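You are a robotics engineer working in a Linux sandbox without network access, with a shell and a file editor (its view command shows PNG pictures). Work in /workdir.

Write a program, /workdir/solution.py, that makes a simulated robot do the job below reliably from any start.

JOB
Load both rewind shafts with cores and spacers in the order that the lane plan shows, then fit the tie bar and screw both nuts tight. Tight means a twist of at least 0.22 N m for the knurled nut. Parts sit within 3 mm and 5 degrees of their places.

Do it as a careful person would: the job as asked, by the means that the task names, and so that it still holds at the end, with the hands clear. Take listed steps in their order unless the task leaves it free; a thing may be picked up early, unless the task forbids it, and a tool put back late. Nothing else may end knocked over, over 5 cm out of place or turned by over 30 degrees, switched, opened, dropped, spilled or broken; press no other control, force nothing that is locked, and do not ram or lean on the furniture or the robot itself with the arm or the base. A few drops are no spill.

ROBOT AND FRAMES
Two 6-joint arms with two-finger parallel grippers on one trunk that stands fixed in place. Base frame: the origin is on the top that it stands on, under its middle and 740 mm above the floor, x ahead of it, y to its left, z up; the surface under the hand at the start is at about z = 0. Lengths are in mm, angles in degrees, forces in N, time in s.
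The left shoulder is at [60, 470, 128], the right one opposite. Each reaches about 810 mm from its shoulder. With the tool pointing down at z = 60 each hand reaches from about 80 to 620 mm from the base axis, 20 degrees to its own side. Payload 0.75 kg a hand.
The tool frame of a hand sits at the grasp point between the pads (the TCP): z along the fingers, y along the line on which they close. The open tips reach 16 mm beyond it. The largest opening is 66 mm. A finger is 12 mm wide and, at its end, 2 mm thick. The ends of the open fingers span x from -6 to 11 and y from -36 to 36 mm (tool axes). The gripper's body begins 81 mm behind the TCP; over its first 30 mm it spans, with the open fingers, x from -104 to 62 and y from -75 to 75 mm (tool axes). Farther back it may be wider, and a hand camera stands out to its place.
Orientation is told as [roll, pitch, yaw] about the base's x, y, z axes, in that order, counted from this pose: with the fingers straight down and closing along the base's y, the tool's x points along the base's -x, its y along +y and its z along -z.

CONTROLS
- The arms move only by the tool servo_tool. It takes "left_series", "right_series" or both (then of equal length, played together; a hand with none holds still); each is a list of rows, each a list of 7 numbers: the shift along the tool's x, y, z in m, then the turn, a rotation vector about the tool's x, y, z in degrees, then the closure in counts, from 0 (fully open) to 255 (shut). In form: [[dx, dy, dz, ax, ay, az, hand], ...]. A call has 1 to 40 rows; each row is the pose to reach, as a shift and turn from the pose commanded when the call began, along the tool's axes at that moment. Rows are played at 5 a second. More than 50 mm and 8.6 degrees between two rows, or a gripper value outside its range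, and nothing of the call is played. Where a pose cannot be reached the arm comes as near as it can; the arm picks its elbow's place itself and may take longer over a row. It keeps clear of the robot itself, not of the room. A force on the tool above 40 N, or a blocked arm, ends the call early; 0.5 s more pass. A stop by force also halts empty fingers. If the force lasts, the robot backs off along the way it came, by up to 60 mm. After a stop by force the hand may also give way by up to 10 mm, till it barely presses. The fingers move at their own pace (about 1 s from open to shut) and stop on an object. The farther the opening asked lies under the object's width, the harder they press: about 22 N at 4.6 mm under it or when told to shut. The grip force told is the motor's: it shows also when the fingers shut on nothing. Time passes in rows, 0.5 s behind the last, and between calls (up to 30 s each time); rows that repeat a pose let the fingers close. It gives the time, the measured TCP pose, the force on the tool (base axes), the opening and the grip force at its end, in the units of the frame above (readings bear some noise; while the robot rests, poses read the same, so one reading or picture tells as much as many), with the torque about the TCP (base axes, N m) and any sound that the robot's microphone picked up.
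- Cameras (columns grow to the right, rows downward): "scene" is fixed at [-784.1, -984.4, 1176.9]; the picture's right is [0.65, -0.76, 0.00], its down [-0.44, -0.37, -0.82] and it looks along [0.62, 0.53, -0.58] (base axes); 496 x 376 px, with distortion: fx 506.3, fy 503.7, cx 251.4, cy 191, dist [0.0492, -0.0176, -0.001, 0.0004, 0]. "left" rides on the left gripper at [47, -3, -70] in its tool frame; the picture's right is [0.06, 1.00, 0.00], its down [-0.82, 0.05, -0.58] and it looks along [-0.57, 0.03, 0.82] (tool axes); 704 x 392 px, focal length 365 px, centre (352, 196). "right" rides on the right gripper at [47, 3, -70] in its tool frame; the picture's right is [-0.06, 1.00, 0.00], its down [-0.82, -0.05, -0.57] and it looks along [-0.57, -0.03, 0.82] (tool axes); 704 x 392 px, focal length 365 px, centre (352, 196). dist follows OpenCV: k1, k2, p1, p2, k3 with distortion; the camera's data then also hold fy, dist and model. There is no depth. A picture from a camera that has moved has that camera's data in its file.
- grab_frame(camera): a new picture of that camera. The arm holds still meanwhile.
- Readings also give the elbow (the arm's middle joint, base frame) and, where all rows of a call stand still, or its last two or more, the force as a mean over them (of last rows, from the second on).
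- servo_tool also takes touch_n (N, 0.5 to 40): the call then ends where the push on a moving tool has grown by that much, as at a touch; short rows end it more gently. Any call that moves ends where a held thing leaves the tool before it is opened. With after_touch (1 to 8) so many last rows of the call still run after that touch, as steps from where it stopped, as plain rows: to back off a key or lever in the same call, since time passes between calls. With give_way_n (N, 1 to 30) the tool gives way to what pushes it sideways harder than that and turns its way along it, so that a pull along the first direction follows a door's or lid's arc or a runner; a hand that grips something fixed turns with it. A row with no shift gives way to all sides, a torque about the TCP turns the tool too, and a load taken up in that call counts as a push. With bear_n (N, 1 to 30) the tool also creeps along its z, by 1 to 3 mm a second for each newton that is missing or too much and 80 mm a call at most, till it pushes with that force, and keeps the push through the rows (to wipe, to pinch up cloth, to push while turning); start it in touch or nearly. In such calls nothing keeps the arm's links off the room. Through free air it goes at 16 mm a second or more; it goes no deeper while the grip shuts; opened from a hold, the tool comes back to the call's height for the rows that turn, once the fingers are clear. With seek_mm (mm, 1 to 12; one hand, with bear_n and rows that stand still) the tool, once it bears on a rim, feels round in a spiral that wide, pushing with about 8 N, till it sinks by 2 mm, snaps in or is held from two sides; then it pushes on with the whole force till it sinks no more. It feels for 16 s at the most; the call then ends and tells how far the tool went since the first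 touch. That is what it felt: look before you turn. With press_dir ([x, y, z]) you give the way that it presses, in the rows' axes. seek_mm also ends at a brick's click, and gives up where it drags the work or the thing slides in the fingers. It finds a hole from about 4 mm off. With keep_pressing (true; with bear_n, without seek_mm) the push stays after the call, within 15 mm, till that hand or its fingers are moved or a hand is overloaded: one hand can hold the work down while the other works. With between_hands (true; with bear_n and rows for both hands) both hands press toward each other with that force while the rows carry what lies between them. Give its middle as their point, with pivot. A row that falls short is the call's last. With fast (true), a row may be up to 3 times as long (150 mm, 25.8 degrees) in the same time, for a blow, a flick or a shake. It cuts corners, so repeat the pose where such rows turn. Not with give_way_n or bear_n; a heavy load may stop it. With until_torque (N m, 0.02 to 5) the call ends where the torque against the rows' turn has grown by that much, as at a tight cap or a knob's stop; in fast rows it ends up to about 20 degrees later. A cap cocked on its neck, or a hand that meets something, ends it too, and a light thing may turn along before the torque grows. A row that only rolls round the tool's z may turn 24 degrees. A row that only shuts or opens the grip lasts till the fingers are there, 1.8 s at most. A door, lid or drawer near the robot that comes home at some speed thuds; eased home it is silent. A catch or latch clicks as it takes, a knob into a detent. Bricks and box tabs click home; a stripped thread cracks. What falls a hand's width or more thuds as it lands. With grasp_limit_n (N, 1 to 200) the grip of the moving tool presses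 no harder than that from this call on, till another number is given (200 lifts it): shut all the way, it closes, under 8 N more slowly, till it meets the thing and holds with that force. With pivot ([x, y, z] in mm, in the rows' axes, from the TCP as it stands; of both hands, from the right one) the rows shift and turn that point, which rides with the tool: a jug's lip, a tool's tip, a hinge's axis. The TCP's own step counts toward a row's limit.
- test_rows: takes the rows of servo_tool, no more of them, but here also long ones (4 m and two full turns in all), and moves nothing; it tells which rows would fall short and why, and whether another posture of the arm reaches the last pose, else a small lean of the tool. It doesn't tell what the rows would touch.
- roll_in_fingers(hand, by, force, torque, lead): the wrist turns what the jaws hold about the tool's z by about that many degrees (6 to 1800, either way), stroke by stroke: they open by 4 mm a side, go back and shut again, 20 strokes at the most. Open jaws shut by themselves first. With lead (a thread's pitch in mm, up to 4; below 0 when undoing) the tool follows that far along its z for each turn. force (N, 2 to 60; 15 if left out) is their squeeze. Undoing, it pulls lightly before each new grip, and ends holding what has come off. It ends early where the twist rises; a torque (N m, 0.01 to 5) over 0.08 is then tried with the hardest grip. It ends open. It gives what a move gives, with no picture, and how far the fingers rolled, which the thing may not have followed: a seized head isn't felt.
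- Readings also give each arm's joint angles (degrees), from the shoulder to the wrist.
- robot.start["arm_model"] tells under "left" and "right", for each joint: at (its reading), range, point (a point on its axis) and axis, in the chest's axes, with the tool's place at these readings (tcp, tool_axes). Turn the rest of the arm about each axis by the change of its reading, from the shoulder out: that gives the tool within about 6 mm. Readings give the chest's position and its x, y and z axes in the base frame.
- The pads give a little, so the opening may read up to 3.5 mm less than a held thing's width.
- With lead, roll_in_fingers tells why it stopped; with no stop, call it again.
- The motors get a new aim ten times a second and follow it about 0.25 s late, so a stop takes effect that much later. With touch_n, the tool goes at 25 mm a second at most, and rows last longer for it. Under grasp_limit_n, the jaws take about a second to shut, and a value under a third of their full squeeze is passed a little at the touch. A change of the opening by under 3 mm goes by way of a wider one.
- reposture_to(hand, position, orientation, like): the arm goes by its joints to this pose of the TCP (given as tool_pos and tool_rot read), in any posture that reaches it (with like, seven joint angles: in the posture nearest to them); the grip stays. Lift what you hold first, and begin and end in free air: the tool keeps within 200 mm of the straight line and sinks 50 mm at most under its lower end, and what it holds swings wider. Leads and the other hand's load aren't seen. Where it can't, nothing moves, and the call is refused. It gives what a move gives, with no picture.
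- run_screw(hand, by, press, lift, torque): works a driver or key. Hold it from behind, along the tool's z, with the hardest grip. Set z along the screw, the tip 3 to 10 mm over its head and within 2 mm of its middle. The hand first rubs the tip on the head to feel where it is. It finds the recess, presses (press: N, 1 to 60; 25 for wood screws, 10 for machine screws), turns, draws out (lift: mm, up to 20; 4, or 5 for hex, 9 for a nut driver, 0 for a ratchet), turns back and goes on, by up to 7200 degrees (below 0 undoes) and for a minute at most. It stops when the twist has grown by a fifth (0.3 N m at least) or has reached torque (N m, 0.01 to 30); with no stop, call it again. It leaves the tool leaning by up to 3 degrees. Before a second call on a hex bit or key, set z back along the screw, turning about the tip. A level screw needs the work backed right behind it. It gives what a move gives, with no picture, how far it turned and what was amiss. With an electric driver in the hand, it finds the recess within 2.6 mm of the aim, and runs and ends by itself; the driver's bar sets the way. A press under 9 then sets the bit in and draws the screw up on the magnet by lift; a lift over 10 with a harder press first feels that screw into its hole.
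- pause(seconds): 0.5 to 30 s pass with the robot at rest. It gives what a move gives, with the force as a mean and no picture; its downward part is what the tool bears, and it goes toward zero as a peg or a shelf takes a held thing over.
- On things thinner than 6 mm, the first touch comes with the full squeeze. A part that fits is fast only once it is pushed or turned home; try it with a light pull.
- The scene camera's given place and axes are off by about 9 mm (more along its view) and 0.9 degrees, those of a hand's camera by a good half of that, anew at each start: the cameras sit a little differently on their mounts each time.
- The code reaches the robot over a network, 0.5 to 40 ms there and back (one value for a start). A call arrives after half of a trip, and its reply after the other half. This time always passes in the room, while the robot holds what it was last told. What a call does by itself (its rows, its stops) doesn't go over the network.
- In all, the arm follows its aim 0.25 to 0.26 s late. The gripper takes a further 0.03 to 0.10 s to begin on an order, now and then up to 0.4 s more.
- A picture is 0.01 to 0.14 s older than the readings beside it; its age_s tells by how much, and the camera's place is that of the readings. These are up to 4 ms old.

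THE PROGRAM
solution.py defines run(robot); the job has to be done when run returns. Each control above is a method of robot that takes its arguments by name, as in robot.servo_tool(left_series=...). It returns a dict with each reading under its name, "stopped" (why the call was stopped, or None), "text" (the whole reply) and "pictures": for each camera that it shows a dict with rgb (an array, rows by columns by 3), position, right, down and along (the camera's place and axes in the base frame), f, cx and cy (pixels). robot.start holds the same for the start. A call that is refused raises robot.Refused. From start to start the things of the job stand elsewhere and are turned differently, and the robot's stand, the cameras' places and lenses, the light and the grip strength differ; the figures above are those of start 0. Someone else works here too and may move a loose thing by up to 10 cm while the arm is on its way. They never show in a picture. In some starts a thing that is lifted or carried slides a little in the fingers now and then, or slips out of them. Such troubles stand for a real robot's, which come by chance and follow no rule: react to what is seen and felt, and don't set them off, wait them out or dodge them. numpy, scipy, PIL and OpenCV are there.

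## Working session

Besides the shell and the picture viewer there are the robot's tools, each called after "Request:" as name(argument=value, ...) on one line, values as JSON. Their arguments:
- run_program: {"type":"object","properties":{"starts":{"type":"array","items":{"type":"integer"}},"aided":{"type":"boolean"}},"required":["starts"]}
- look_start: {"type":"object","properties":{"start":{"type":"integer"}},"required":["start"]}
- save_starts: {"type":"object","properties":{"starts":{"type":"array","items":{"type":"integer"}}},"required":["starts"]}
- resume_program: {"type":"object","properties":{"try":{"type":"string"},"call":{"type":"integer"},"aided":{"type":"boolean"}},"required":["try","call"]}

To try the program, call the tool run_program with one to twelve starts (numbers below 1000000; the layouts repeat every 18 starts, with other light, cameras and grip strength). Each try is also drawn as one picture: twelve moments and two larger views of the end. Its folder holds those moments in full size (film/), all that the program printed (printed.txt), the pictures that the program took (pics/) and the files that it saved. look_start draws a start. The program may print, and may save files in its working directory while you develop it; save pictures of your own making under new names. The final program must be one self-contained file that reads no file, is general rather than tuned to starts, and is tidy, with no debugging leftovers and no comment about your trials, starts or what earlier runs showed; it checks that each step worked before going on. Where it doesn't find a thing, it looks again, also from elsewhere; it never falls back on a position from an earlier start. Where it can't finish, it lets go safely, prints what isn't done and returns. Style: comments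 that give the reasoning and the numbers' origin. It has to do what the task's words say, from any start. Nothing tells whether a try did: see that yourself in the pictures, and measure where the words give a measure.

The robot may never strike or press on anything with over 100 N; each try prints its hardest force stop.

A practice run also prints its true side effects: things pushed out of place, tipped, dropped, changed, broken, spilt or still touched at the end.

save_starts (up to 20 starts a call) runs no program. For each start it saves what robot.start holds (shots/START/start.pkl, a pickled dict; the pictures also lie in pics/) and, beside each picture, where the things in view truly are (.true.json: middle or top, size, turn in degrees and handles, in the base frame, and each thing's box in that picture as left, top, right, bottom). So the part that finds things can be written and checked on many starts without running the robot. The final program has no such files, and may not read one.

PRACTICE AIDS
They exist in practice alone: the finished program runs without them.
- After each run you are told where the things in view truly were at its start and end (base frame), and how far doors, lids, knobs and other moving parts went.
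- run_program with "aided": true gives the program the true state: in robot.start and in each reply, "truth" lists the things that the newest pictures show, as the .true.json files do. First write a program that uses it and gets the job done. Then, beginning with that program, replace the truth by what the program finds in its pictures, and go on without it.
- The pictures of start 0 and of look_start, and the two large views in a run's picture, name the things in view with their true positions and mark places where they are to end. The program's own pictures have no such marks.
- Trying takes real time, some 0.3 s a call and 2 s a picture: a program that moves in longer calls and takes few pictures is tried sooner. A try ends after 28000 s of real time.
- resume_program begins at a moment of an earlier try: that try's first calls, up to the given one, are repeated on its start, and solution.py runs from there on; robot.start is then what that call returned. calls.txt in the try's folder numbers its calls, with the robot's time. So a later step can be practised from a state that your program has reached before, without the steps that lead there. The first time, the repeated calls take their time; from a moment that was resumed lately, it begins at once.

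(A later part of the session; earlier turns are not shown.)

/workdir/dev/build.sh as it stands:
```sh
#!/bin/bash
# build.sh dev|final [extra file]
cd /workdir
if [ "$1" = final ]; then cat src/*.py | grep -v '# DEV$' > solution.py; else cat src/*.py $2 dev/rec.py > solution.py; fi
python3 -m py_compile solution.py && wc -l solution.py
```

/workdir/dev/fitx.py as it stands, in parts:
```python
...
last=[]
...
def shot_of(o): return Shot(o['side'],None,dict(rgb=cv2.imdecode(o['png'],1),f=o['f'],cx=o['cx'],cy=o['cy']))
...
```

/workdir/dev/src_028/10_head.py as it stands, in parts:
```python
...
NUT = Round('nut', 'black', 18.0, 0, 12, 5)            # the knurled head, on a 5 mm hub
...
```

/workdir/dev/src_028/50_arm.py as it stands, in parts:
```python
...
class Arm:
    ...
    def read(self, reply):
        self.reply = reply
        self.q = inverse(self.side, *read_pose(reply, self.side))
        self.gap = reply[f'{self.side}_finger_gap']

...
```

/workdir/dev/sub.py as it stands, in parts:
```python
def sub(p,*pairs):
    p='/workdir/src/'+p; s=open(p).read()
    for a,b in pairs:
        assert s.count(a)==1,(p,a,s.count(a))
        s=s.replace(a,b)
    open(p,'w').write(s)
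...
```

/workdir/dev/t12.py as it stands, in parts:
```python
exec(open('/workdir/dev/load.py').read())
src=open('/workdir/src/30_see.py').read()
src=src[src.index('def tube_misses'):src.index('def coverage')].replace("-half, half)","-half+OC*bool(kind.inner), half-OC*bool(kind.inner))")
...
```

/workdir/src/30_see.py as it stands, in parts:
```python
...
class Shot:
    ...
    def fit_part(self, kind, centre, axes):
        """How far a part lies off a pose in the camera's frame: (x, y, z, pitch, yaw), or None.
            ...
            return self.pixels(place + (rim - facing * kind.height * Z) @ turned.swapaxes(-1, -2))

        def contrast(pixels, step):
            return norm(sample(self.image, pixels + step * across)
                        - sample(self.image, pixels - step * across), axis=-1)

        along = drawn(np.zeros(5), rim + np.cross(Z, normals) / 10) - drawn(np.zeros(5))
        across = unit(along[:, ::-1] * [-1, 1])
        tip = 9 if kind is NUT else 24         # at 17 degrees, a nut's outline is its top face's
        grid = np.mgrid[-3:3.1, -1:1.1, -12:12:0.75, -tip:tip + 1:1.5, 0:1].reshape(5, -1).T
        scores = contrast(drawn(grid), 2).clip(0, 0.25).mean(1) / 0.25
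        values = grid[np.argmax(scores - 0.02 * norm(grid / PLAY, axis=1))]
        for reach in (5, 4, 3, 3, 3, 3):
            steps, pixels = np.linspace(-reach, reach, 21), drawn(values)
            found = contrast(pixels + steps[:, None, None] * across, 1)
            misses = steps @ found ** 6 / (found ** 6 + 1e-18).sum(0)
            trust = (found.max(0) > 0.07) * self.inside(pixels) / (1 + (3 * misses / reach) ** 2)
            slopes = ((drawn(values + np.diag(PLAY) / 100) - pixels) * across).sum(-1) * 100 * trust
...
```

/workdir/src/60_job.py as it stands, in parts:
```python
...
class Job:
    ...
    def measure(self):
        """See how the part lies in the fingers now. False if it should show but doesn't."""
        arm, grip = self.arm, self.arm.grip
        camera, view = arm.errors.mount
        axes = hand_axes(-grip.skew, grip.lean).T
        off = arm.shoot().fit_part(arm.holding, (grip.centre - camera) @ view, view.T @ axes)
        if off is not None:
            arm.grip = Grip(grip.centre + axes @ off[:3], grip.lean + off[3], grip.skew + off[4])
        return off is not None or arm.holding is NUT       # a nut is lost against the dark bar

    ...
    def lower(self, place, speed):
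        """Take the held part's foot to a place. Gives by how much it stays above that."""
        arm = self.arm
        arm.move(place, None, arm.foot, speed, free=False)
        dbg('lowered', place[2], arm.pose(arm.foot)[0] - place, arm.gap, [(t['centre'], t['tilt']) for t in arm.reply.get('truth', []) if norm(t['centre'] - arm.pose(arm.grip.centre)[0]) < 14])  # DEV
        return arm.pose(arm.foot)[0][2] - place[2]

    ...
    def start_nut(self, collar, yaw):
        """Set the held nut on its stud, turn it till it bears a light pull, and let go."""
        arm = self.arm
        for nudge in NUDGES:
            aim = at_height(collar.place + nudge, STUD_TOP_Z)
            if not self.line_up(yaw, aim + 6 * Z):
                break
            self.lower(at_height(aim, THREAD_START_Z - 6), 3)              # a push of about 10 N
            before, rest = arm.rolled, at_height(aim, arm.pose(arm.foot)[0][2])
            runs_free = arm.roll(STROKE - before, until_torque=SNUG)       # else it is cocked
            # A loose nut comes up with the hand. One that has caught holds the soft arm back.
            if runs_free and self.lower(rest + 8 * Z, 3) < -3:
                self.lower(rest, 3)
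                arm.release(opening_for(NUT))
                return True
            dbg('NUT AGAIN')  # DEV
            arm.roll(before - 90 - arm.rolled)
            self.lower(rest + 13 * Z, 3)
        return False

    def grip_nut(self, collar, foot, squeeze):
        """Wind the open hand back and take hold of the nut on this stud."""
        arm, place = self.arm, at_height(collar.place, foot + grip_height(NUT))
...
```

```bash
cd /workdir && python3 - <<'E'
exec(open('/workdir/dev/fitx.py').read())
o=[o for o in D if o['run']=='046_start1223' and o['kind']=='nut' and o['k']==0][-1]
for n in (475,477,484,489,493):
    o2=dict(o,png=cv2.imencode('.png',cv2.imread(f'runs/045_start1223/pics/{n}_right.png')[...,::-1])[1])
    shot_of(o2).fit_part(NUT,o['centre'],o['axes']); print(n,last[-1][2:])
E
for x in "017_start12 174" "017_start2 276" "023_start8 101" "025_start39 225"; do set -- $x; echo == $1; grep -v "settle\|fit \|lowered\|gripped" runs/$1/out.txt | awk -v n="[$2" '$1==n{f=1} f&&c++<7' | cut -c1-220; cat runs/$1/printed.txt | cut -c1-200; done
```

```text
475 (array([ 0.88, -0.08, -8.61,  3.15,  0.02]), np.float64(0.8405797101449275))
477 (array([ 0.99, -0.01, -8.94,  1.86, -0.  ]), np.float64(0.7608695652173914))
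484 (array([ 0.58, -0.09, -8.62,  5.52,  0.  ]), np.float64(0.9057971014492754))
489 (array([ 0.72, -0.08, -8.91,  4.8 ,  0.03]), np.float64(0.7971014492753623))
493 (array([ 0.67, -0.08, -8.86,  4.84,  0.03]), np.float64(0.8333333333333334))
== 017_start12
[174 304s] STOPPED ['stopped in row 10 (right hand): the held thing left the tool; the commanded pose is now the measured one']
[174 304s] SLIPPED spacer 30 mm 0.0 [ 455.89 -129.99  193.08]
[177 309s] SEATED ............................................................................
[183 317s] plan spacer 30 mm 0.6 [ 503.83 -176.94] right 45 0 45
[192 332s] held spacer 30 mm [ 3.38  0.   15.93  0.11] [ 4.19 -0.01 15.08 -0.37] 288 0.36
[194 334s] held spacer 30 mm [ 4.19 -0.01 15.08 -0.37] [ 4.09 -0.02 15.19 -0.65] 254 0.46
[196 338s] held spacer 30 mm [ 4.09 -0.02 15.19 -0.65] [ 4.11 -0.04 15.17 -0.52] 292 0.42
Stopped: the right arm was stopped on its way. Not done: nut A, nut B, last check of nut A.
== 017_start2
[276 493s] STOPPED ['stopped in row 9 (left hand): the held thing left the tool; the commanded pose is now the measured one']
[276 493s] SLIPPED tie bar 0.0 [490.34  88.32 181.04]
[278 495s] bar [ 15.21  -1.84  -2.61 -11.52   1.91] 0.08
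[280 498s] plan tie bar 9.94 [491.44  95.67] left 283.44 16 269.89
[289 514s] bar [ 0.16 -0.    0.08 -0.82  0.05] 0.81
[293 518s] bar [ 0.92  0.03  0.35  0.97 -0.08] 0.9
[296 522s] bar [-0.14 -0.   -0.01 -0.54  0.  ] 0.9
Stopped: no nut is to be seen. Not done: nut B, last check of nut A.
== 023_start8
[101 184s] STOPPED ['heard: thud', 'stopped in row 4 (right hand): the held thing left the tool; the commanded pose is now the measured one']
[101 184s] SLIPPED spacer 15 mm 0.0 [357.16  14.77 185.87]
[104 189s] SEATED ................................................................................................................................ 0.0
[104 189s] HIGH None []
[110 197s] plan spacer 15 mm 8.76 [ 221.6  -244.35] right 60 16 60
[128 230s] SEATED ###########################..................................................................................................... 0.0
[128 230s] HIGH True [('narrow spacer', [364.0, 22.0, 28.0], 0)]
Stopped: no spacer 15 mm lies where a hand can take it. Not done: spacer 15 mm on shaft B, spacer 30 mm on shaft A, core 30 mm on shaft B, core 22 mm on shaft A, spacer 22 mm on shaft B, tie bar, nut 
== 025_start39
[225 416s] STOPPED ['heard: thud', 'stopped in row 10 (right hand): the held thing left the tool; the commanded pose is now the measured one']
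[225 416s] SLIPPED spacer 30 mm 0.0 [ 420.42 -162.34  194.81]
[228 421s] SEATED ............................................................................ 0.0
[230 423s] plan spacer 30 mm 8.79 [ 380.16 -173.63] right 60 16 60
[250 458s] SEATED ...######################################................................... 0.0
[250 458s] STEP core 30 mm on shaft B
[250 458s] plan core 30 mm 8.33 [375.36 274.34] left -30 24 -60
Stopped: no core 22 mm lies where a hand can take it. Not done: core 22 mm on shaft A, spacer 22 mm on shaft B, tie bar, nut A, nut B, last check of nut A.
```

```bash
cd /workdir && python3 - <<'E'
exec(open('dev/sub.py').read())
sub('60_job.py',
("""            self.lower(rest + 13 * Z, 3)
        return False
""","""            self.lower(rest + 13 * Z, 3)
            if self.measure() and abs(arm.grip.lean) > 3:          # too far tipped for the thread
                break
        return False
"""),
("""or arm.holding is NUT       # a nut is lost against the dark bar""","""or arm.holding is NUT       # a nut may not show against the bar"""))
sub('30_see.py',
("""        tip = 9 if kind is NUT else 24         # at 17 degrees, a nut's outline is its top face's
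""","""        # A level nut's top face could pass for the whole of one that is tipped by 17 degrees.
        tip = 9 if kind is NUT else 24
"""))
E
python3 dev/lint.py; python3 - <<'E'
import pickle
L=pickle.load(open('/workdir/runs/023_start8/log.pkl','rb'))
seen=None
for n,(a,k,r) in enumerate(L):
    if n>95 and isinstance(r,dict):
        t=[(x['centre'],x.get('tilt')) for x in r.get('truth',[]) if x['name']=='narrow spacer']
        if t and t!=seen and (n<135 or any(abs(c[0]-364)>3 for c,_ in t)): print(n,t); seen=t
E
```

```text
unknown attrs {'SPREAD'}
unknown names set()
unused ['_', 'run', '__init__']
long []
96 [([360.0, 27.0, 119.0], 32), ([221.0, -240.0, 8.0], 0)]
98 [([360.0, 25.0, 119.0], 31), ([221.0, -240.0, 8.0], 0)]
99 [([362.0, 21.0, 147.0], 28), ([221.0, -240.0, 8.0], 0)]
100 [([362.0, 21.0, 148.0], 28), ([221.0, -240.0, 8.0], 0)]
101 [([104.0, -206.0, 27.0], 68), ([221.0, -240.0, 8.0], 0)]
102 [([-668.0, -172.0, -714.0], 90), ([221.0, -240.0, 8.0], 0)]
103 [([-1241.0, 300.0, -714.0], 90), ([221.0, -240.0, 8.0], 0)]
104 [([-1243.0, 301.0, -714.0], 90), ([221.0, -240.0, 8.0], 0)]
105 [([-1614.0, 607.0, -714.0], 90), ([221.0, -240.0, 8.0], 0)]
106 [([-1616.0, 608.0, -714.0], 90), ([221.0, -240.0, 8.0], 0)]
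107 [([-1872.0, 820.0, -714.0], 90), ([221.0, -240.0, 8.0], 0)]
108 [([-1873.0, 820.0, -714.0], 90), ([221.0, -240.0, 8.0], 0)]
109 [([-1980.0, 908.0, -714.0], 90), ([221.0, -240.0, 8.0], 0)]
119 [([-1980.0, 908.0, -714.0], 90), ([364.0, 23.0, 197.0], 1)]
121 [([-1980.0, 908.0, -714.0], 90), ([364.0, 21.0, 139.0], 1)]
123 [([-1980.0, 908.0, -714.0], 90), ([364.0, 22.0, 117.0], 2)]
125 [([-1980.0, 908.0, -714.0], 90), ([364.0, 22.0, 65.0], 2)]
126 [([-1980.0, 908.0, -714.0], 90), ([364.0, 22.0, 28.0], 0)]
```

```bash
cd /workdir && dev/build.sh dev && df -h /workdir | tail -1
```

```text
1555 solution.py
/dev/vda        252G   20G   62G  24% /
```

Request:
run_program(starts=[1219,1223,49,70,300,301,302,303,304,305], aided=true)

```text
start 1219: the program ran to its end; ended at 1298 s after 805 calls; force stops 0; side effects: none; picture: runs/051_start1219/film.png
truly, at the start (base frame, mm): narrow core middle [446.0, -36.0, 8.0], turned -126.0 degrees; narrow spacer middle [214.0, -166.0, 8.0], turned 124.0 degrees; medium spacer middle [361.0, -370.0, 11.0], turned -123.0 degrees; medium core middle [215.0, 291.0, 11.0], turned -13.0 degrees; narrow core middle [293.0, 278.0, 8.0], turned 106.0 degrees; narrow spacer middle [59.0, -203.0, 8.0], turned -175.0 degrees; wide spacer middle [369.0, -237.0, 15.0], turned 96.0 degrees; wide core middle [434.0, 103.0, 15.0], turned 159.0 degrees; medium core middle [445.0, -190.0, 11.0], turned -31.0 degrees; medium spacer middle [422.0, 262.0, 11.0], turned 161.0 degrees; tie bar middle [137.0, 55.0, 6.0], turned -119.0 degrees; knurled nut middle [99.0, 338.0, 9.0], turned 107.0 degrees; knurled nut middle [355.0, -149.0, 9.0], turned 37.0 degrees; leaflet middle [609.0, 255.0, 133.0], turned -93.0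 degrees; lane plan middle [602.0, -186.0, 133.0], turned -90.0 degrees
truly, at the end (base frame, mm): narrow core middle [314.0, 88.0, 64.0], turned -110.0 degrees; narrow spacer middle [314.0, -28.0, 27.0], turned 128.0 degrees; medium spacer middle [314.0, -28.0, 112.0], turned -77.0 degrees; medium core middle [314.0, 88.0, 112.0], turned -18.0 degrees; narrow core middle [314.0, 88.0, 27.0], turned 80.0 degrees; narrow spacer middle [314.0, -28.0, 64.0], turned 159.0 degrees; wide spacer middle [314.0, 88.0, 86.0], turned 126.0 degrees; wide core middle [314.0, -28.0, 86.0], turned 134.0 degrees; medium core middle [314.0, -28.0, 46.0], turned -22.0 degrees; medium spacer middle [314.0, 88.0, 46.0], turned 145.0 degrees; tie bar middle [313.0, 30.0, 129.0], turned -90.0 degrees; knurled nut middle [314.0, -28.0, 143.0], turned 139.0 degrees; knurled nut middle [314.0, 88.0, 143.0], turned 111.0 degrees

start 1223: the program ran to its end; ended at 1110 s after 619 calls; force stops 0; side effects: none; picture: runs/051_start1223/film.png
truly, at the start (base frame, mm): narrow core middle [122.0, 119.0, 8.0], turned 107.0 degrees; narrow spacer middle [359.0, -330.0, 8.0], turned -55.0 degrees; medium spacer middle [94.0, -76.0, 11.0], turned -57.0 degrees; medium core middle [291.0, 372.0, 11.0], turned 74.0 degrees; narrow core middle [424.0, -11.0, 8.0], turned 62.0 degrees; narrow spacer middle [190.0, -182.0, 8.0], turned 167.0 degrees; wide spacer middle [328.0, -150.0, 15.0], turned -156.0 degrees; wide core middle [218.0, 254.0, 15.0], turned -5.0 degrees; medium core middle [436.0, -114.0, 11.0], turned -78.0 degrees; medium spacer middle [344.0, 201.0, 11.0], turned -146.0 degrees; tie bar middle [204.0, 81.0, 6.0], turned 86.0 degrees; knurled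 nut middle [144.0, 229.0, 9.0], turned -27.0 degrees; knurled nut middle [406.0, -233.0, 9.0], turned 50.0 degrees; leaflet middle [578.0, 280.0, 133.0], turned -82.0 degrees; lane plan middle [611.0, -213.0, 133.0], turned -91.0 degrees
truly, at the end (base frame, mm): narrow spacer middle [314.0, -28.0, 64.0], turned -23.0 degrees; medium spacer middle [314.0, -28.0, 112.0], turned 5.0 degrees; medium core middle [314.0, 88.0, 112.0], turned 40.0 degrees; narrow core middle [314.0, 88.0, 64.0], turned 57.0 degrees; narrow spacer middle [314.0, -28.0, 27.0], turned 162.0 degrees; wide spacer middle [314.0, 88.0, 86.0], turned -146.0 degrees; wide core middle [314.0, -28.0, 86.0], turned -12.0 degrees; medium core middle [314.0, -28.0, 46.0], turned -74.0 degrees; medium spacer middle [314.0, 88.0, 46.0], turned -133.0 degrees; tie bar middle [313.0, 31.0, 129.0], turned 90.0 degrees; knurled nut middle [314.0, 88.0, 143.0], turned -100.0 degrees; knurled nut middle [314.0, -28.0, 143.0], turned -31.0 degrees; leaflet middle [578.0, 280.0, 133.0], turned -82.0 degrees

start 49: the program ran to its end; ended at 1216 s after 679 calls; force stops 0; side effects: none; picture: runs/051_start49/film.png
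truly, at the start (base frame, mm): narrow core middle [446.0, -36.0, 8.0], turned -126.0 degrees; narrow spacer middle [214.0, -166.0, 8.0], turned 124.0 degrees; medium spacer middle [361.0, -370.0, 11.0], turned -123.0 degrees; medium core middle [215.0, 291.0, 11.0], turned -13.0 degrees; narrow core middle [293.0, 278.0, 8.0], turned 105.0 degrees; narrow spacer middle [59.0, -203.0, 8.0], turned -175.0 degrees; wide spacer middle [369.0, -237.0, 15.0], turned 96.0 degrees; wide core middle [434.0, 103.0, 15.0], turned 159.0 degrees; medium core middle [445.0, -190.0, 11.0], turned -31.0 degrees; medium spacer middle [422.0, 262.0, 11.0], turned 161.0 degrees; tie bar middle [137.0, 55.0, 6.0], turned -119.0 degrees; knurled nut middle [99.0, 338.0, 9.0], turned 107.0 degrees; knurled nut middle [355.0, -149.0, 9.0], turned 37.0 degrees; lane plan middle [602.0, -186.0, 133.0], turned -90.0 degrees; leaflet middle [609.0, 255.0, 133.0], turned -93.0 degrees
truly, at the end (base frame, mm): narrow core middle [314.0, 88.0, 64.0], turned -110.0 degrees; narrow spacer middle [314.0, -28.0, 27.0], turned 126.0 degrees; medium spacer middle [314.0, -28.0, 112.0], turned -78.0 degrees; medium core middle [314.0, 88.0, 112.0], turned -19.0 degrees; narrow core middle [314.0, 88.0, 27.0], turned 84.0 degrees; narrow spacer middle [314.0, -28.0, 64.0], turned 167.0 degrees; wide spacer middle [314.0, 88.0, 86.0], turned 125.0 degrees; wide core middle [314.0, -28.0, 86.0], turned 134.0 degrees; medium core middle [314.0, -28.0, 46.0], turned -11.0 degrees; medium spacer middle [314.0, 88.0, 46.0], turned 144.0 degrees; tie bar middle [313.0, 31.0, 129.0], turned -90.0 degrees; knurled nut middle [314.0, -28.0, 144.0], turned -70.0 degrees; knurled nut middle [314.0, 88.0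, 143.0], turned 87.0 degrees

start 70: the program ran to its end; ended at 1214 s after 722 calls; force stops 0; side effects: none; picture: runs/051_start70/film.png
truly, at the start (base frame, mm): narrow core middle [343.0, 239.0, 8.0], turned -55.0 degrees; narrow spacer middle [321.0, -242.0, 8.0], turned -87.0 degrees; medium spacer middle [387.0, -333.0, 11.0], turned 174.0 degrees; medium core middle [261.0, 153.0, 11.0], turned 2.0 degrees; narrow core middle [513.0, 147.0, 8.0], turned 30.0 degrees; narrow spacer middle [380.0, -414.0, 8.0], turned 41.0 degrees; wide spacer middle [155.0, -343.0, 15.0], turned 69.0 degrees; wide core middle [208.0, 14.0, 15.0], turned 126.0 degrees; medium core middle [488.0, -80.0, 11.0], turned 86.0 degrees; medium spacer middle [418.0, 105.0, 11.0], turned 75.0 degrees; tie bar middle [160.0, -128.0, 6.0], turned -103.0 degrees; knurled nut middle [522.0, 48.0, 9.0], turned -95.0 degrees; knurled nut middle [303.0, -387.0, 9.0], turned 167.0 degrees; lane plan middle [618.0, -347.0, 133.0], turned -91.0 degrees; leaflet middle [669.0, 187.0, 133.0], turned -91.0 degrees
truly, at the end (base frame, mm): narrow core middle [364.0, -12.0, 64.0], turned -75.0 degrees; narrow spacer middle [364.0, -128.0, 27.0], turned -146.0 degrees; medium spacer middle [364.0, -128.0, 112.0], turned -160.0 degrees; medium core middle [364.0, -12.0, 112.0], turned 5.0 degrees; narrow core middle [364.0, -12.0, 27.0], turned 14.0 degrees; narrow spacer middle [364.0, -128.0, 64.0], turned 46.0 degrees; wide spacer middle [364.0, -12.0, 86.0], turned -50.0 degrees; wide core middle [364.0, -128.0, 86.0], turned 97.0 degrees; medium core middle [364.0, -128.0, 46.0], turned 103.0 degrees; medium spacer middle [364.0, -12.0, 46.0], turned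 61.0 degrees; tie bar middle [363.0, -70.0, 129.0], turned -90.0 degrees; knurled nut middle [364.0, -128.0, 144.0], turned 114.0 degrees; knurled nut middle [364.0, -12.0, 143.0], turned 99.0 degrees; lane plan middle [618.0, -347.0, 133.0], turned -91.0 degrees

start 300: the program ran to its end; ended at 517 s after 277 calls; force stops 0; side effects: none; picture: runs/051_start300/film.png
truly, at the start (base frame, mm): narrow core middle [184.0, -11.0, 8.0], turned 62.0 degrees; narrow spacer middle [213.0, -479.0, 8.0], turned -95.0 degrees; medium spacer middle [124.0, -310.0, 11.0], turned -75.0 degrees; medium core middle [454.0, 272.0, 11.0], turned 171.0 degrees; narrow core middle [378.0, 117.0, 8.0], turned -69.0 degrees; narrow spacer middle [442.0, -301.0, 8.0], turned -161.0 degrees; wide spacer middle [477.0, -149.0, 15.0], turned -109.0 degrees; wide core middle [318.0, 290.0, 15.0], turned 58.0 degrees; medium core middle [268.0, -255.0, 11.0], turned 177.0 degrees; medium spacer middle [495.0, 26.0, 11.0], turned 76.0 degrees; tie bar middle [129.0, -171.0, 6.0], turned -122.0 degrees; knurled nut middle [285.0, 21.0, 9.0], turned 17.0 degrees; knurled nut middle [475.0, -384.0, 9.0], turned 136.0 degrees; leaflet middle [667.0, 76.0, 133.0], turned -90.0 degrees
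truly, at the end (base frame, mm): narrow core middle [364.0, -62.0, 27.0], turned 35.0 degrees; narrow spacer middle [140.0, -513.0, 8.0], turned -94.0 degrees; medium spacer middle [364.0, -62.0, 46.0], turned -88.0 degrees; medium core middle [454.0, 272.0, 11.0], turned 171.0 degrees; narrow core middle [364.0, -62.0, 64.0], turned -75.0 degrees; narrow spacer middle [364.0, -178.0, 28.0], turned -167.0 degrees; wide spacer middle [477.0, -149.0, 15.0], turned -109.0 degrees; wide core middle [318.0, 290.0, 15.0], turned 58.0 degrees; medium core middle [364.0, -178.0, 46.0], turned -152.0 degrees; medium spacer middle [495.0, 26.0, 11.0], turned 76.0 degrees; tie bar middle [129.0, -171.0, 6.0], turned -122.0 degrees; knurled nut middle [285.0, 21.0, 9.0], turned 17.0 degrees; knurled nut middle [475.0, -384.0, 9.0], turned 136.0 degrees; lane plan middle [652.0, -432.0, 133.0], turned -90.0 degrees
Stopped: no spacer 15 mm lies where a hand can take it. Not done: spacer 15 mm on shaft B, spacer 30 mm on shaft A, core 30 mm on shaft B, core 22 mm on shaft A, spacer 22 mm on shaft B, tie bar, nut A, nut B, last check of nut A.

start 301: the program ran to its end; ended at 1057 s after 685 calls; force stops 0; side effects: none; picture: runs/051_start301/film.png
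truly, at the start (base frame, mm): narrow core middle [446.0, -36.0, 8.0], turned -126.0 degrees; narrow spacer middle [214.0, -166.0, 8.0], turned 124.0 degrees; medium spacer middle [361.0, -370.0, 11.0], turned -123.0 degrees; medium core middle [215.0, 291.0, 11.0], turned -13.0 degrees; narrow core middle [293.0, 278.0, 8.0], turned 105.0 degrees; narrow spacer middle [59.0, -203.0, 8.0], turned -175.0 degrees; wide spacer middle [369.0, -237.0, 15.0], turned 96.0 degrees; wide core middle [434.0, 103.0, 15.0], turned 159.0 degrees; medium core middle [445.0, -190.0, 11.0], turned -31.0 degrees; medium spacer middle [422.0, 262.0, 11.0], turned 161.0 degrees; tie bar middle [137.0, 55.0, 6.0], turned -119.0 degrees; knurled nut middle [99.0, 338.0, 9.0], turned 107.0 degrees; knurled nut middle [355.0, -149.0, 9.0], turned 37.0 degrees; lane plan middle [602.0, -186.0, 133.0], turned -90.0 degrees; leaflet middle [609.0, 255.0, 133.0], turned -93.0 degrees
truly, at the end (base frame, mm): narrow spacer middle [314.0, -28.0, 27.0], turned 126.0 degrees; medium spacer middle [314.0, -28.0, 113.0], turned -76.0 degrees; medium core middle [314.0, 88.0, 112.0], turned -23.0 degrees; narrow spacer middle [314.0, -28.0, 64.0], turned 163.0 degrees; wide spacer middle [314.0, 88.0, 86.0], turned 126.0 degrees; wide core middle [314.0, -28.0, 87.0], turned 134.0 degrees; medium core middle [314.0, -28.0, 46.0], turned -17.0 degrees; medium spacer middle [314.0, 88.0, 46.0], turned 144.0 degrees; tie bar middle [313.0, 30.0, 129.0], turned -90.0 degrees; knurled nut middle [99.0, 338.0, 9.0], turned 107.0 degrees; knurled nut middle [314.0, 88.0, 144.0], turned 87.0 degrees
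Stopped: no nut lies where a hand can take it. Not done: nut B, last check of nut A.

start 302: the program ran to its end; ended at 1059 s after 598 calls; force stops 0; side effects: none; picture: runs/051_start302/film.png
truly, at the start (base frame, mm): narrow core middle [139.0, 140.0, 8.0], turned 90.0 degrees; narrow spacer middle [434.0, -315.0, 8.0], turned -49.0 degrees; medium spacer middle [118.0, -136.0, 11.0], turned 88.0 degrees; medium core middle [278.0, 218.0, 11.0], turned -12.0 degrees; narrow core middle [356.0, 226.0, 8.0], turned 82.0 degrees; narrow spacer middle [327.0, -342.0, 8.0], turned 160.0 degrees; wide spacer middle [485.0, 34.0, 15.0], turned 119.0 degrees; wide core middle [164.0, 288.0, 15.0], turned 84.0 degrees; medium core middle [101.0, 37.0, 11.0], turned -65.0 degrees; medium spacer middle [464.0, -92.0, 11.0], turned 163.0 degrees; tie bar middle [246.0, 10.0, 6.0], turned 83.0 degrees; knurled nut middle [377.0, 312.0, 9.0], turned -134.0 degrees; knurled nut middle [362.0, -165.0, 9.0], turned 13.0 degrees; leaflet middle [651.0, 235.0, 133.0], turned -94.0 degrees; lane plan middle [637.0, -262.0, 133.0], turned -95.0 degrees
truly, at the end (base frame, mm): narrow core middle [364.0, 88.0, 27.0], turned 112.0 degrees; narrow spacer middle [364.0, -28.0, 64.0], turned -29.0 degrees; medium spacer middle [364.0, 88.0, 46.0], turned 119.0 degrees; medium core middle [364.0, -28.0, 46.0], turned -19.0 degrees; narrow core middle [364.0, 88.0, 64.0], turned 71.0 degrees; narrow spacer middle [364.0, -28.0, 27.0], turned -178.0 degrees; wide spacer middle [364.0, 88.0, 86.0], turned 124.0 degrees; wide core middle [364.0, -28.0, 86.0], turned 86.0 degrees; medium core middle [364.0, 88.0, 112.0], turned -129.0 degrees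; medium spacer middle [363.0, -28.0, 112.0], turned -141.0 degrees; tie bar middle [363.0, 30.0, 129.0], turned 90.0 degrees; knurled nut middle [364.0, 88.0, 144.0], turned 113.0 degrees; knurled nut middle [364.0, -28.0, 143.0], turned -90.0 degrees

start 303: the program ran to its end; ended at 1143 s after 680 calls; force stops 0; side effects: none; picture: runs/051_start303/film.png
truly, at the start (base frame, mm): narrow core middle [154.0, 125.0, 8.0], turned 28.0 degrees; narrow spacer middle [153.0, -223.0, 8.0], turned 131.0 degrees; medium spacer middle [447.0, -435.0, 11.0], turned 179.0 degrees; medium core middle [274.0, 106.0, 11.0], turned -21.0 degrees; narrow core middle [309.0, 284.0, 8.0], turned -30.0 degrees; wide spacer middle [423.0, -314.0, 15.0], turned -34.0 degrees; wide core middle [424.0, -151.0, 15.0], turned 156.0 degrees; medium core middle [229.0, -347.0, 11.0], turned 100.0 degrees; medium spacer middle [137.0, 249.0, 11.0], turned -164.0 degrees; tie bar middle [159.0, -68.0, 6.0], turned -57.0 degrees; knurled nut middle [239.0, 226.0, 9.0], turned -165.0 degrees; knurled nut middle [309.0, -322.0, 9.0], turned -67.0 degrees; lane plan middle [613.0, -297.0, 133.0], turned -90.0 degrees; leaflet middle [576.0, 250.0, 133.0], turned -84.0 degrees
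truly, at the end (base frame, mm): narrow core middle [314.0, -12.0, 27.0], turned 47.0 degrees; narrow spacer middle [314.0, -128.0, 27.0], turned 113.0 degrees; medium spacer middle [314.0, -12.0, 46.0], turned -160.0 degrees; medium core middle [314.0, -12.0, 112.0], turned -41.0 degrees; narrow core middle [314.0, -12.0, 64.0], turned -55.0 degrees; narrow spacer middle [314.0, -128.0, 64.0], turned 9.0 degrees; wide spacer middle [314.0, -12.0, 86.0], turned -10.0 degrees; wide core middle [314.0, -128.0, 86.0], turned 171.0 degrees; medium core middle [314.0, -128.0, 46.0], turned 116.0 degrees; medium spacer middle [314.0, -128.0, 112.0], turned 161.0 degrees; tie bar middle [313.0, -70.0, 129.0], turned -90.0 degrees; knurled nut middle [314.0, -128.0, 143.0], turned -2.0 degrees; knurled nut middle [314.0, -12.0, 143.0], turned -128.0 degrees

start 304: the program ran to its end; ended at 1188 s after 661 calls; force stops 0; side effects: none; picture: runs/051_start304/film.png
truly, at the start (base frame, mm): narrow core middle [343.0, 239.0, 8.0], turned -55.0 degrees; narrow spacer middle [321.0, -242.0, 8.0], turned -87.0 degrees; medium spacer middle [387.0, -333.0, 11.0], turned 174.0 degrees; medium core middle [261.0, 153.0, 11.0], turned 2.0 degrees; narrow core middle [513.0, 147.0, 8.0], turned 30.0 degrees; narrow spacer middle [380.0, -414.0, 8.0], turned 41.0 degrees; wide spacer middle [155.0, -343.0, 15.0], turned 69.0 degrees; wide core middle [208.0, 14.0, 15.0], turned 126.0 degrees; medium core middle [488.0, -80.0, 11.0], turned 86.0 degrees; medium spacer middle [418.0, 105.0, 11.0], turned 75.0 degrees; tie bar middle [160.0, -128.0, 6.0], turned -103.0 degrees; knurled nut middle [522.0, 48.0, 9.0], turned -95.0 degrees; knurled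 nut middle [303.0, -387.0, 9.0], turned 167.0 degrees; lane plan middle [618.0, -347.0, 133.0], turned -91.0 degrees; leaflet middle [669.0, 186.0, 133.0], turned -91.0 degrees
truly, at the end (base frame, mm): narrow core middle [364.0, -12.0, 64.0], turned -75.0 degrees; narrow spacer middle [364.0, -128.0, 64.0], turned -145.0 degrees; medium spacer middle [364.0, -12.0, 46.0], turned -158.0 degrees; medium core middle [364.0, -128.0, 46.0], turned -21.0 degrees; narrow core middle [364.0, -12.0, 27.0], turned 13.0 degrees; narrow spacer middle [364.0, -128.0, 27.0], turned 45.0 degrees; wide spacer middle [364.0, -12.0, 86.0], turned -50.0 degrees; wide core middle [364.0, -128.0, 86.0], turned 99.0 degrees; medium core middle [364.0, -12.0, 112.0], turned 134.0 degrees; medium spacer middle [364.0, -128.0, 112.0], turned 45.0 degrees; tie bar middle [363.0, -71.0, 129.0], turned -90.0 degrees; knurled nut middle [364.0, -128.0, 143.0], turned 103.0 degrees; knurled nut middle [364.0, -12.0, 143.0], turned 116.0 degrees; lane plan middle [618.0, -347.0, 133.0], turned -91.0 degrees

start 305: the program ran to its end; ended at 1045 s after 587 calls; force stops 0; side effects: none; picture: runs/051_start305/film.png
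truly, at the start (base frame, mm): narrow core middle [122.0, 119.0, 8.0], turned 107.0 degrees; narrow spacer middle [359.0, -330.0, 8.0], turned -55.0 degrees; medium spacer middle [94.0, -76.0, 11.0], turned -57.0 degrees; medium core middle [291.0, 372.0, 11.0], turned 74.0 degrees; narrow core middle [424.0, -11.0, 8.0], turned 62.0 degrees; wide spacer middle [328.0, -150.0, 15.0], turned -156.0 degrees; wide core middle [218.0, 254.0, 15.0], turned -5.0 degrees; medium core middle [436.0, -114.0, 11.0], turned -78.0 degrees; medium spacer middle [344.0, 201.0, 11.0], turned -146.0 degrees; tie bar middle [204.0, 81.0, 6.0], turned 86.0 degrees; knurled nut middle [144.0, 229.0, 9.0], turned -27.0 degrees; knurled nut middle [406.0, -233.0, 9.0], turned 50.0 degrees; leaflet middle [578.0, 280.0, 133.0], turned -82.0 degrees; lane plan middle [611.0, -213.0, 133.0], turned -91.0 degrees
truly, at the end (base frame, mm): narrow core middle [314.0, 88.0, 27.0], turned 132.0 degrees; narrow spacer middle [314.0, -28.0, 64.0], turned -24.0 degrees; medium spacer middle [314.0, -28.0, 112.0], turned -1.0 degrees; medium core middle [314.0, 88.0, 112.0], turned 43.0 degrees; narrow core middle [314.0, 88.0, 64.0], turned 57.0 degrees; narrow spacer middle [314.0, -28.0, 27.0], turned 161.0 degrees; wide spacer middle [314.0, 88.0, 86.0], turned -145.0 degrees; wide core middle [314.0, -28.0, 86.0], turned -14.0 degrees; medium core middle [314.0, -28.0, 46.0], turned -72.0 degrees; medium spacer middle [314.0, 88.0, 46.0], turned -134.0 degrees; tie bar middle [313.0, 31.0, 129.0], turned 90.0 degrees; knurled nut middle [314.0, 88.0, 143.0], turned -105.0 degrees; knurled nut middle [314.0, -28.0, 143.0], turned -42.0 degrees; leaflet middle [578.0, 280.0, 133.0],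 turned -82.0 degrees
```

```bash
cd /workdir; ls runs | tail -12; tail -40 runs/051_start300/out.txt; echo ------; tail -40 runs/051_start301/out.txt
```

```text
049_start1223
050_start1223
051_start1219
051_start1223
051_start300
051_start301
051_start302
051_start303
051_start304
051_start305
051_start49
051_start70
[135 264s] lowered 54.36 [-0.16 -0.09 -0.59] 45.3 [([364.0, -178.0, 66.0], 1)]
[138 269s] SEATED .############################.................................................................................... 0.0
[138 269s] STEP core 15 mm on shaft A
[138 269s] plan core 15 mm 7.61 [379.06 119.34] left -45 24 -55
[143 283s]   settle 0 [-14.3   17.44  16.36   0.14   0.04  -0.24] [ 0.    0.55 -0.22  0.13  0.21 -0.27] 112.0
[144 285s]   settle 1 [-0.12  0.18 -0.31  0.14 -0.27  0.31] [ 0.13  0.54 -0.14 -0.44  0.11  0.44] 108.0
[144 285s]   settle 0 [-0.12  0.18 18.69  0.14 -0.27  0.31] [ 0.13  0.54 -0.14 -0.44  0.11  0.44] 108.0
[145 287s]   settle 1 [ 1.47 -0.39  1.14 -0.04 -0.34 -0.01] [ 0.12  0.52 -0.22 -0.71  0.05  0.61] 109.0
[146 288s]   settle 2 [-0.25 -0.06 -0.66 -0.02  0.21 -0.16] [ 0.08  0.6  -0.28 -0.38  0.15  0.22] 109.0
[147 292s] gripped 46.0 7.5 [ 2.43  0.37 12.68]
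[149 295s] fit core 15 mm [ 0.84  0.1  -0.63 -0.02 -0.  ] 0.78
[149 295s]   settle 0 [ 0.09 -0.59 56.18  0.06  0.59  0.09] [ 0.01  0.43  0.11 -0.11  0.09  0.28] 38.0
[150 298s]   settle 1 [ 0.22 -0.78  1.41 -0.11 -0.21 -0.13] [ 0.04  0.44 -0.03 -0.17  0.1   0.23] 53.0
[151 299s]   settle 2 [-0.63  0.31  0.95  0.07  0.04 -0.16] [ 0.05  0.38 -0.05 -0.13  0.21  0.13] 54.0
[152 300s]   settle 3 [-0.53 -0.18  1.58 -0.15 -0.01 -0.01] [ 0.07  0.34 -0.14 -0.09  0.32  0.15] 54.0
[153 300s] fit core 15 mm [ 0.06 -0.07 -0.17  0.07  0.  ] 0.94
[154 306s] lowered 107.0 [ 0.89 -1.42  1.24] 45.5 [([364.0, -62.0, 117.0], 2)]
[155 306s] fit core 15 mm [ 0.06  0.   -0.03 -0.85 -0.03] 0.91
[156 309s] lowered 58.5 [ 1.15 -1.98  1.52] 45.5 [([364.0, -62.0, 69.0], 2)]
[157 312s] lowered 61.02 [0.36 0.51 0.14] 45.5 [([364.0, -62.0, 70.0], 1)]
[160 317s] SEATED ...##################...................................................................... 0.0
[160 317s] STEP spacer 15 mm on shaft B
[160 317s] plan spacer 15 mm 3.4 [ 214.91 -476.6 ] right 30 0 40
[161 317s] plan spacer 15 mm 3.43 [ 214.91 -476.6 ] right -35 0 40
[162 317s] plan spacer 15 mm 3.59 [ 214.91 -476.6 ] right -30 -4 40
[163 317s] plan spacer 15 mm 3.64 [ 214.91 -476.6 ] right 25 -4 40
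[164 317s] plan spacer 15 mm 4.16 [ 214.91 -476.6 ] right -25 -4 40
[169 330s] NOT THERE [('collar B', array([ 364.97, -176.13])), ('nut', array([ 475.89, -380.99]))]
[275 512s] Traceback (most recent call last):
  File "solution.py", line 1508, in run
    steps[0][1]()
    ~~~~~~~~~~~^^
  File "solution.py", line 1279, in load_ring
    self.install(kind, goal, ALL_ROUND, partial(self.slide_on, collar, lowest))
    ~~~~~~~~~~~~^^^^^^^^^^^^^^^^^^^^^^^^^^^^^^^^^^^^^^^^^^^^^^^^^^^^^^^^^^^^^^^
  File "solution.py", line 1154, in install
    raise Trouble(f'no {kind.name} lies where a hand can take it')
<run_path>.Trouble: no spacer 15 mm lies where a hand can take it

[277 517s] real 598.09 cpu 91.56
------
[606 976s] plan nut 19.43 [ 92.2  341.37] left -75 -12 None
[607 976s] plan nut 19.63 [ 92.2  341.37] left -95 -24 None
[608 976s] plan nut 19.8 [ 92.2  341.37] left -80 -12 None
[609 976s] plan nut 20.23 [ 92.2  341.37] left -70 -12 None
[610 976s] plan nut 20.47 [ 92.2  341.37] left -55 -20 None
[611 976s] plan nut 20.5 [ 92.2  341.37] left -95 -12 None
[612 976s] plan nut 20.55 [ 92.2  341.37] left -55 -16 None
[613 976s] plan nut 20.61 [ 92.2  341.37] left -85 -12 None
[614 976s] plan nut 20.86 [ 92.2  341.37] left -90 -12 None
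[615 976s] plan nut 20.87 [ 92.2  341.37] left -55 -24 None
[616 976s] plan nut 20.9 [ 92.2  341.37] left -65 -12 None
[617 976s] plan nut 20.98 [ 92.2  341.37] left -60 -12 None
[618 976s] plan nut 21.18 [ 92.2  341.37] left -55 -12 None
[619 976s] plan nut 21.96 [ 92.2  341.37] left -100 -20 None
[620 976s] plan nut 22.34 [ 92.2  341.37] left -100 -24 None
[621 976s] plan nut 22.53 [ 92.2  341.37] left -100 -16 None
[622 976s] plan nut 23.43 [ 92.2  341.37] left -100 -12 None
[623 976s] plan nut 23.51 [ 92.2  341.37] left -50 -20 None
[624 976s] plan nut 23.85 [ 92.2  341.37] left -50 -24 None
[625 976s] plan nut 24.44 [ 92.2  341.37] left -50 -16 None
[626 976s] plan nut 25.46 [ 92.2  341.37] left -50 -12 None
[627 976s] plan nut 25.75 [ 92.2  341.37] left -105 -24 None
[628 976s] plan nut 25.93 [ 92.2  341.37] left -105 -20 None
[629 976s] plan nut 27.1 [ 92.2  341.37] left -105 -16 None
[630 976s] plan nut 27.5 [ 92.2  341.37] left -45 -24 None
[631 976s] plan nut 28.08 [ 92.2  341.37] left -45 -20 None
[632 976s] plan nut 29.89 [ 92.2  341.37] left 135 32 None
[633 976s] plan nut 30.1 [ 92.2  341.37] left 135 36 None
[683 1053s] Traceback (most recent call last):
  File "solution.py", line 1508, in run
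    steps[0][1]()
    ~~~~~~~~~~~^^
  File "solution.py", line 1397, in screw_nut
    self.install(NUT, goal, None, partial(self.start_nut, collar))
    ~~~~~~~~~~~~^^^^^^^^^^^^^^^^^^^^^^^^^^^^^^^^^^^^^^^^^^^^^^^^^^
  File "solution.py", line 1154, in install
    raise Trouble(f'no {kind.name} lies where a hand can take it')
<run_path>.Trouble: no nut lies where a hand can take it

[685 1057s] real 1180.64 cpu 126.13
```

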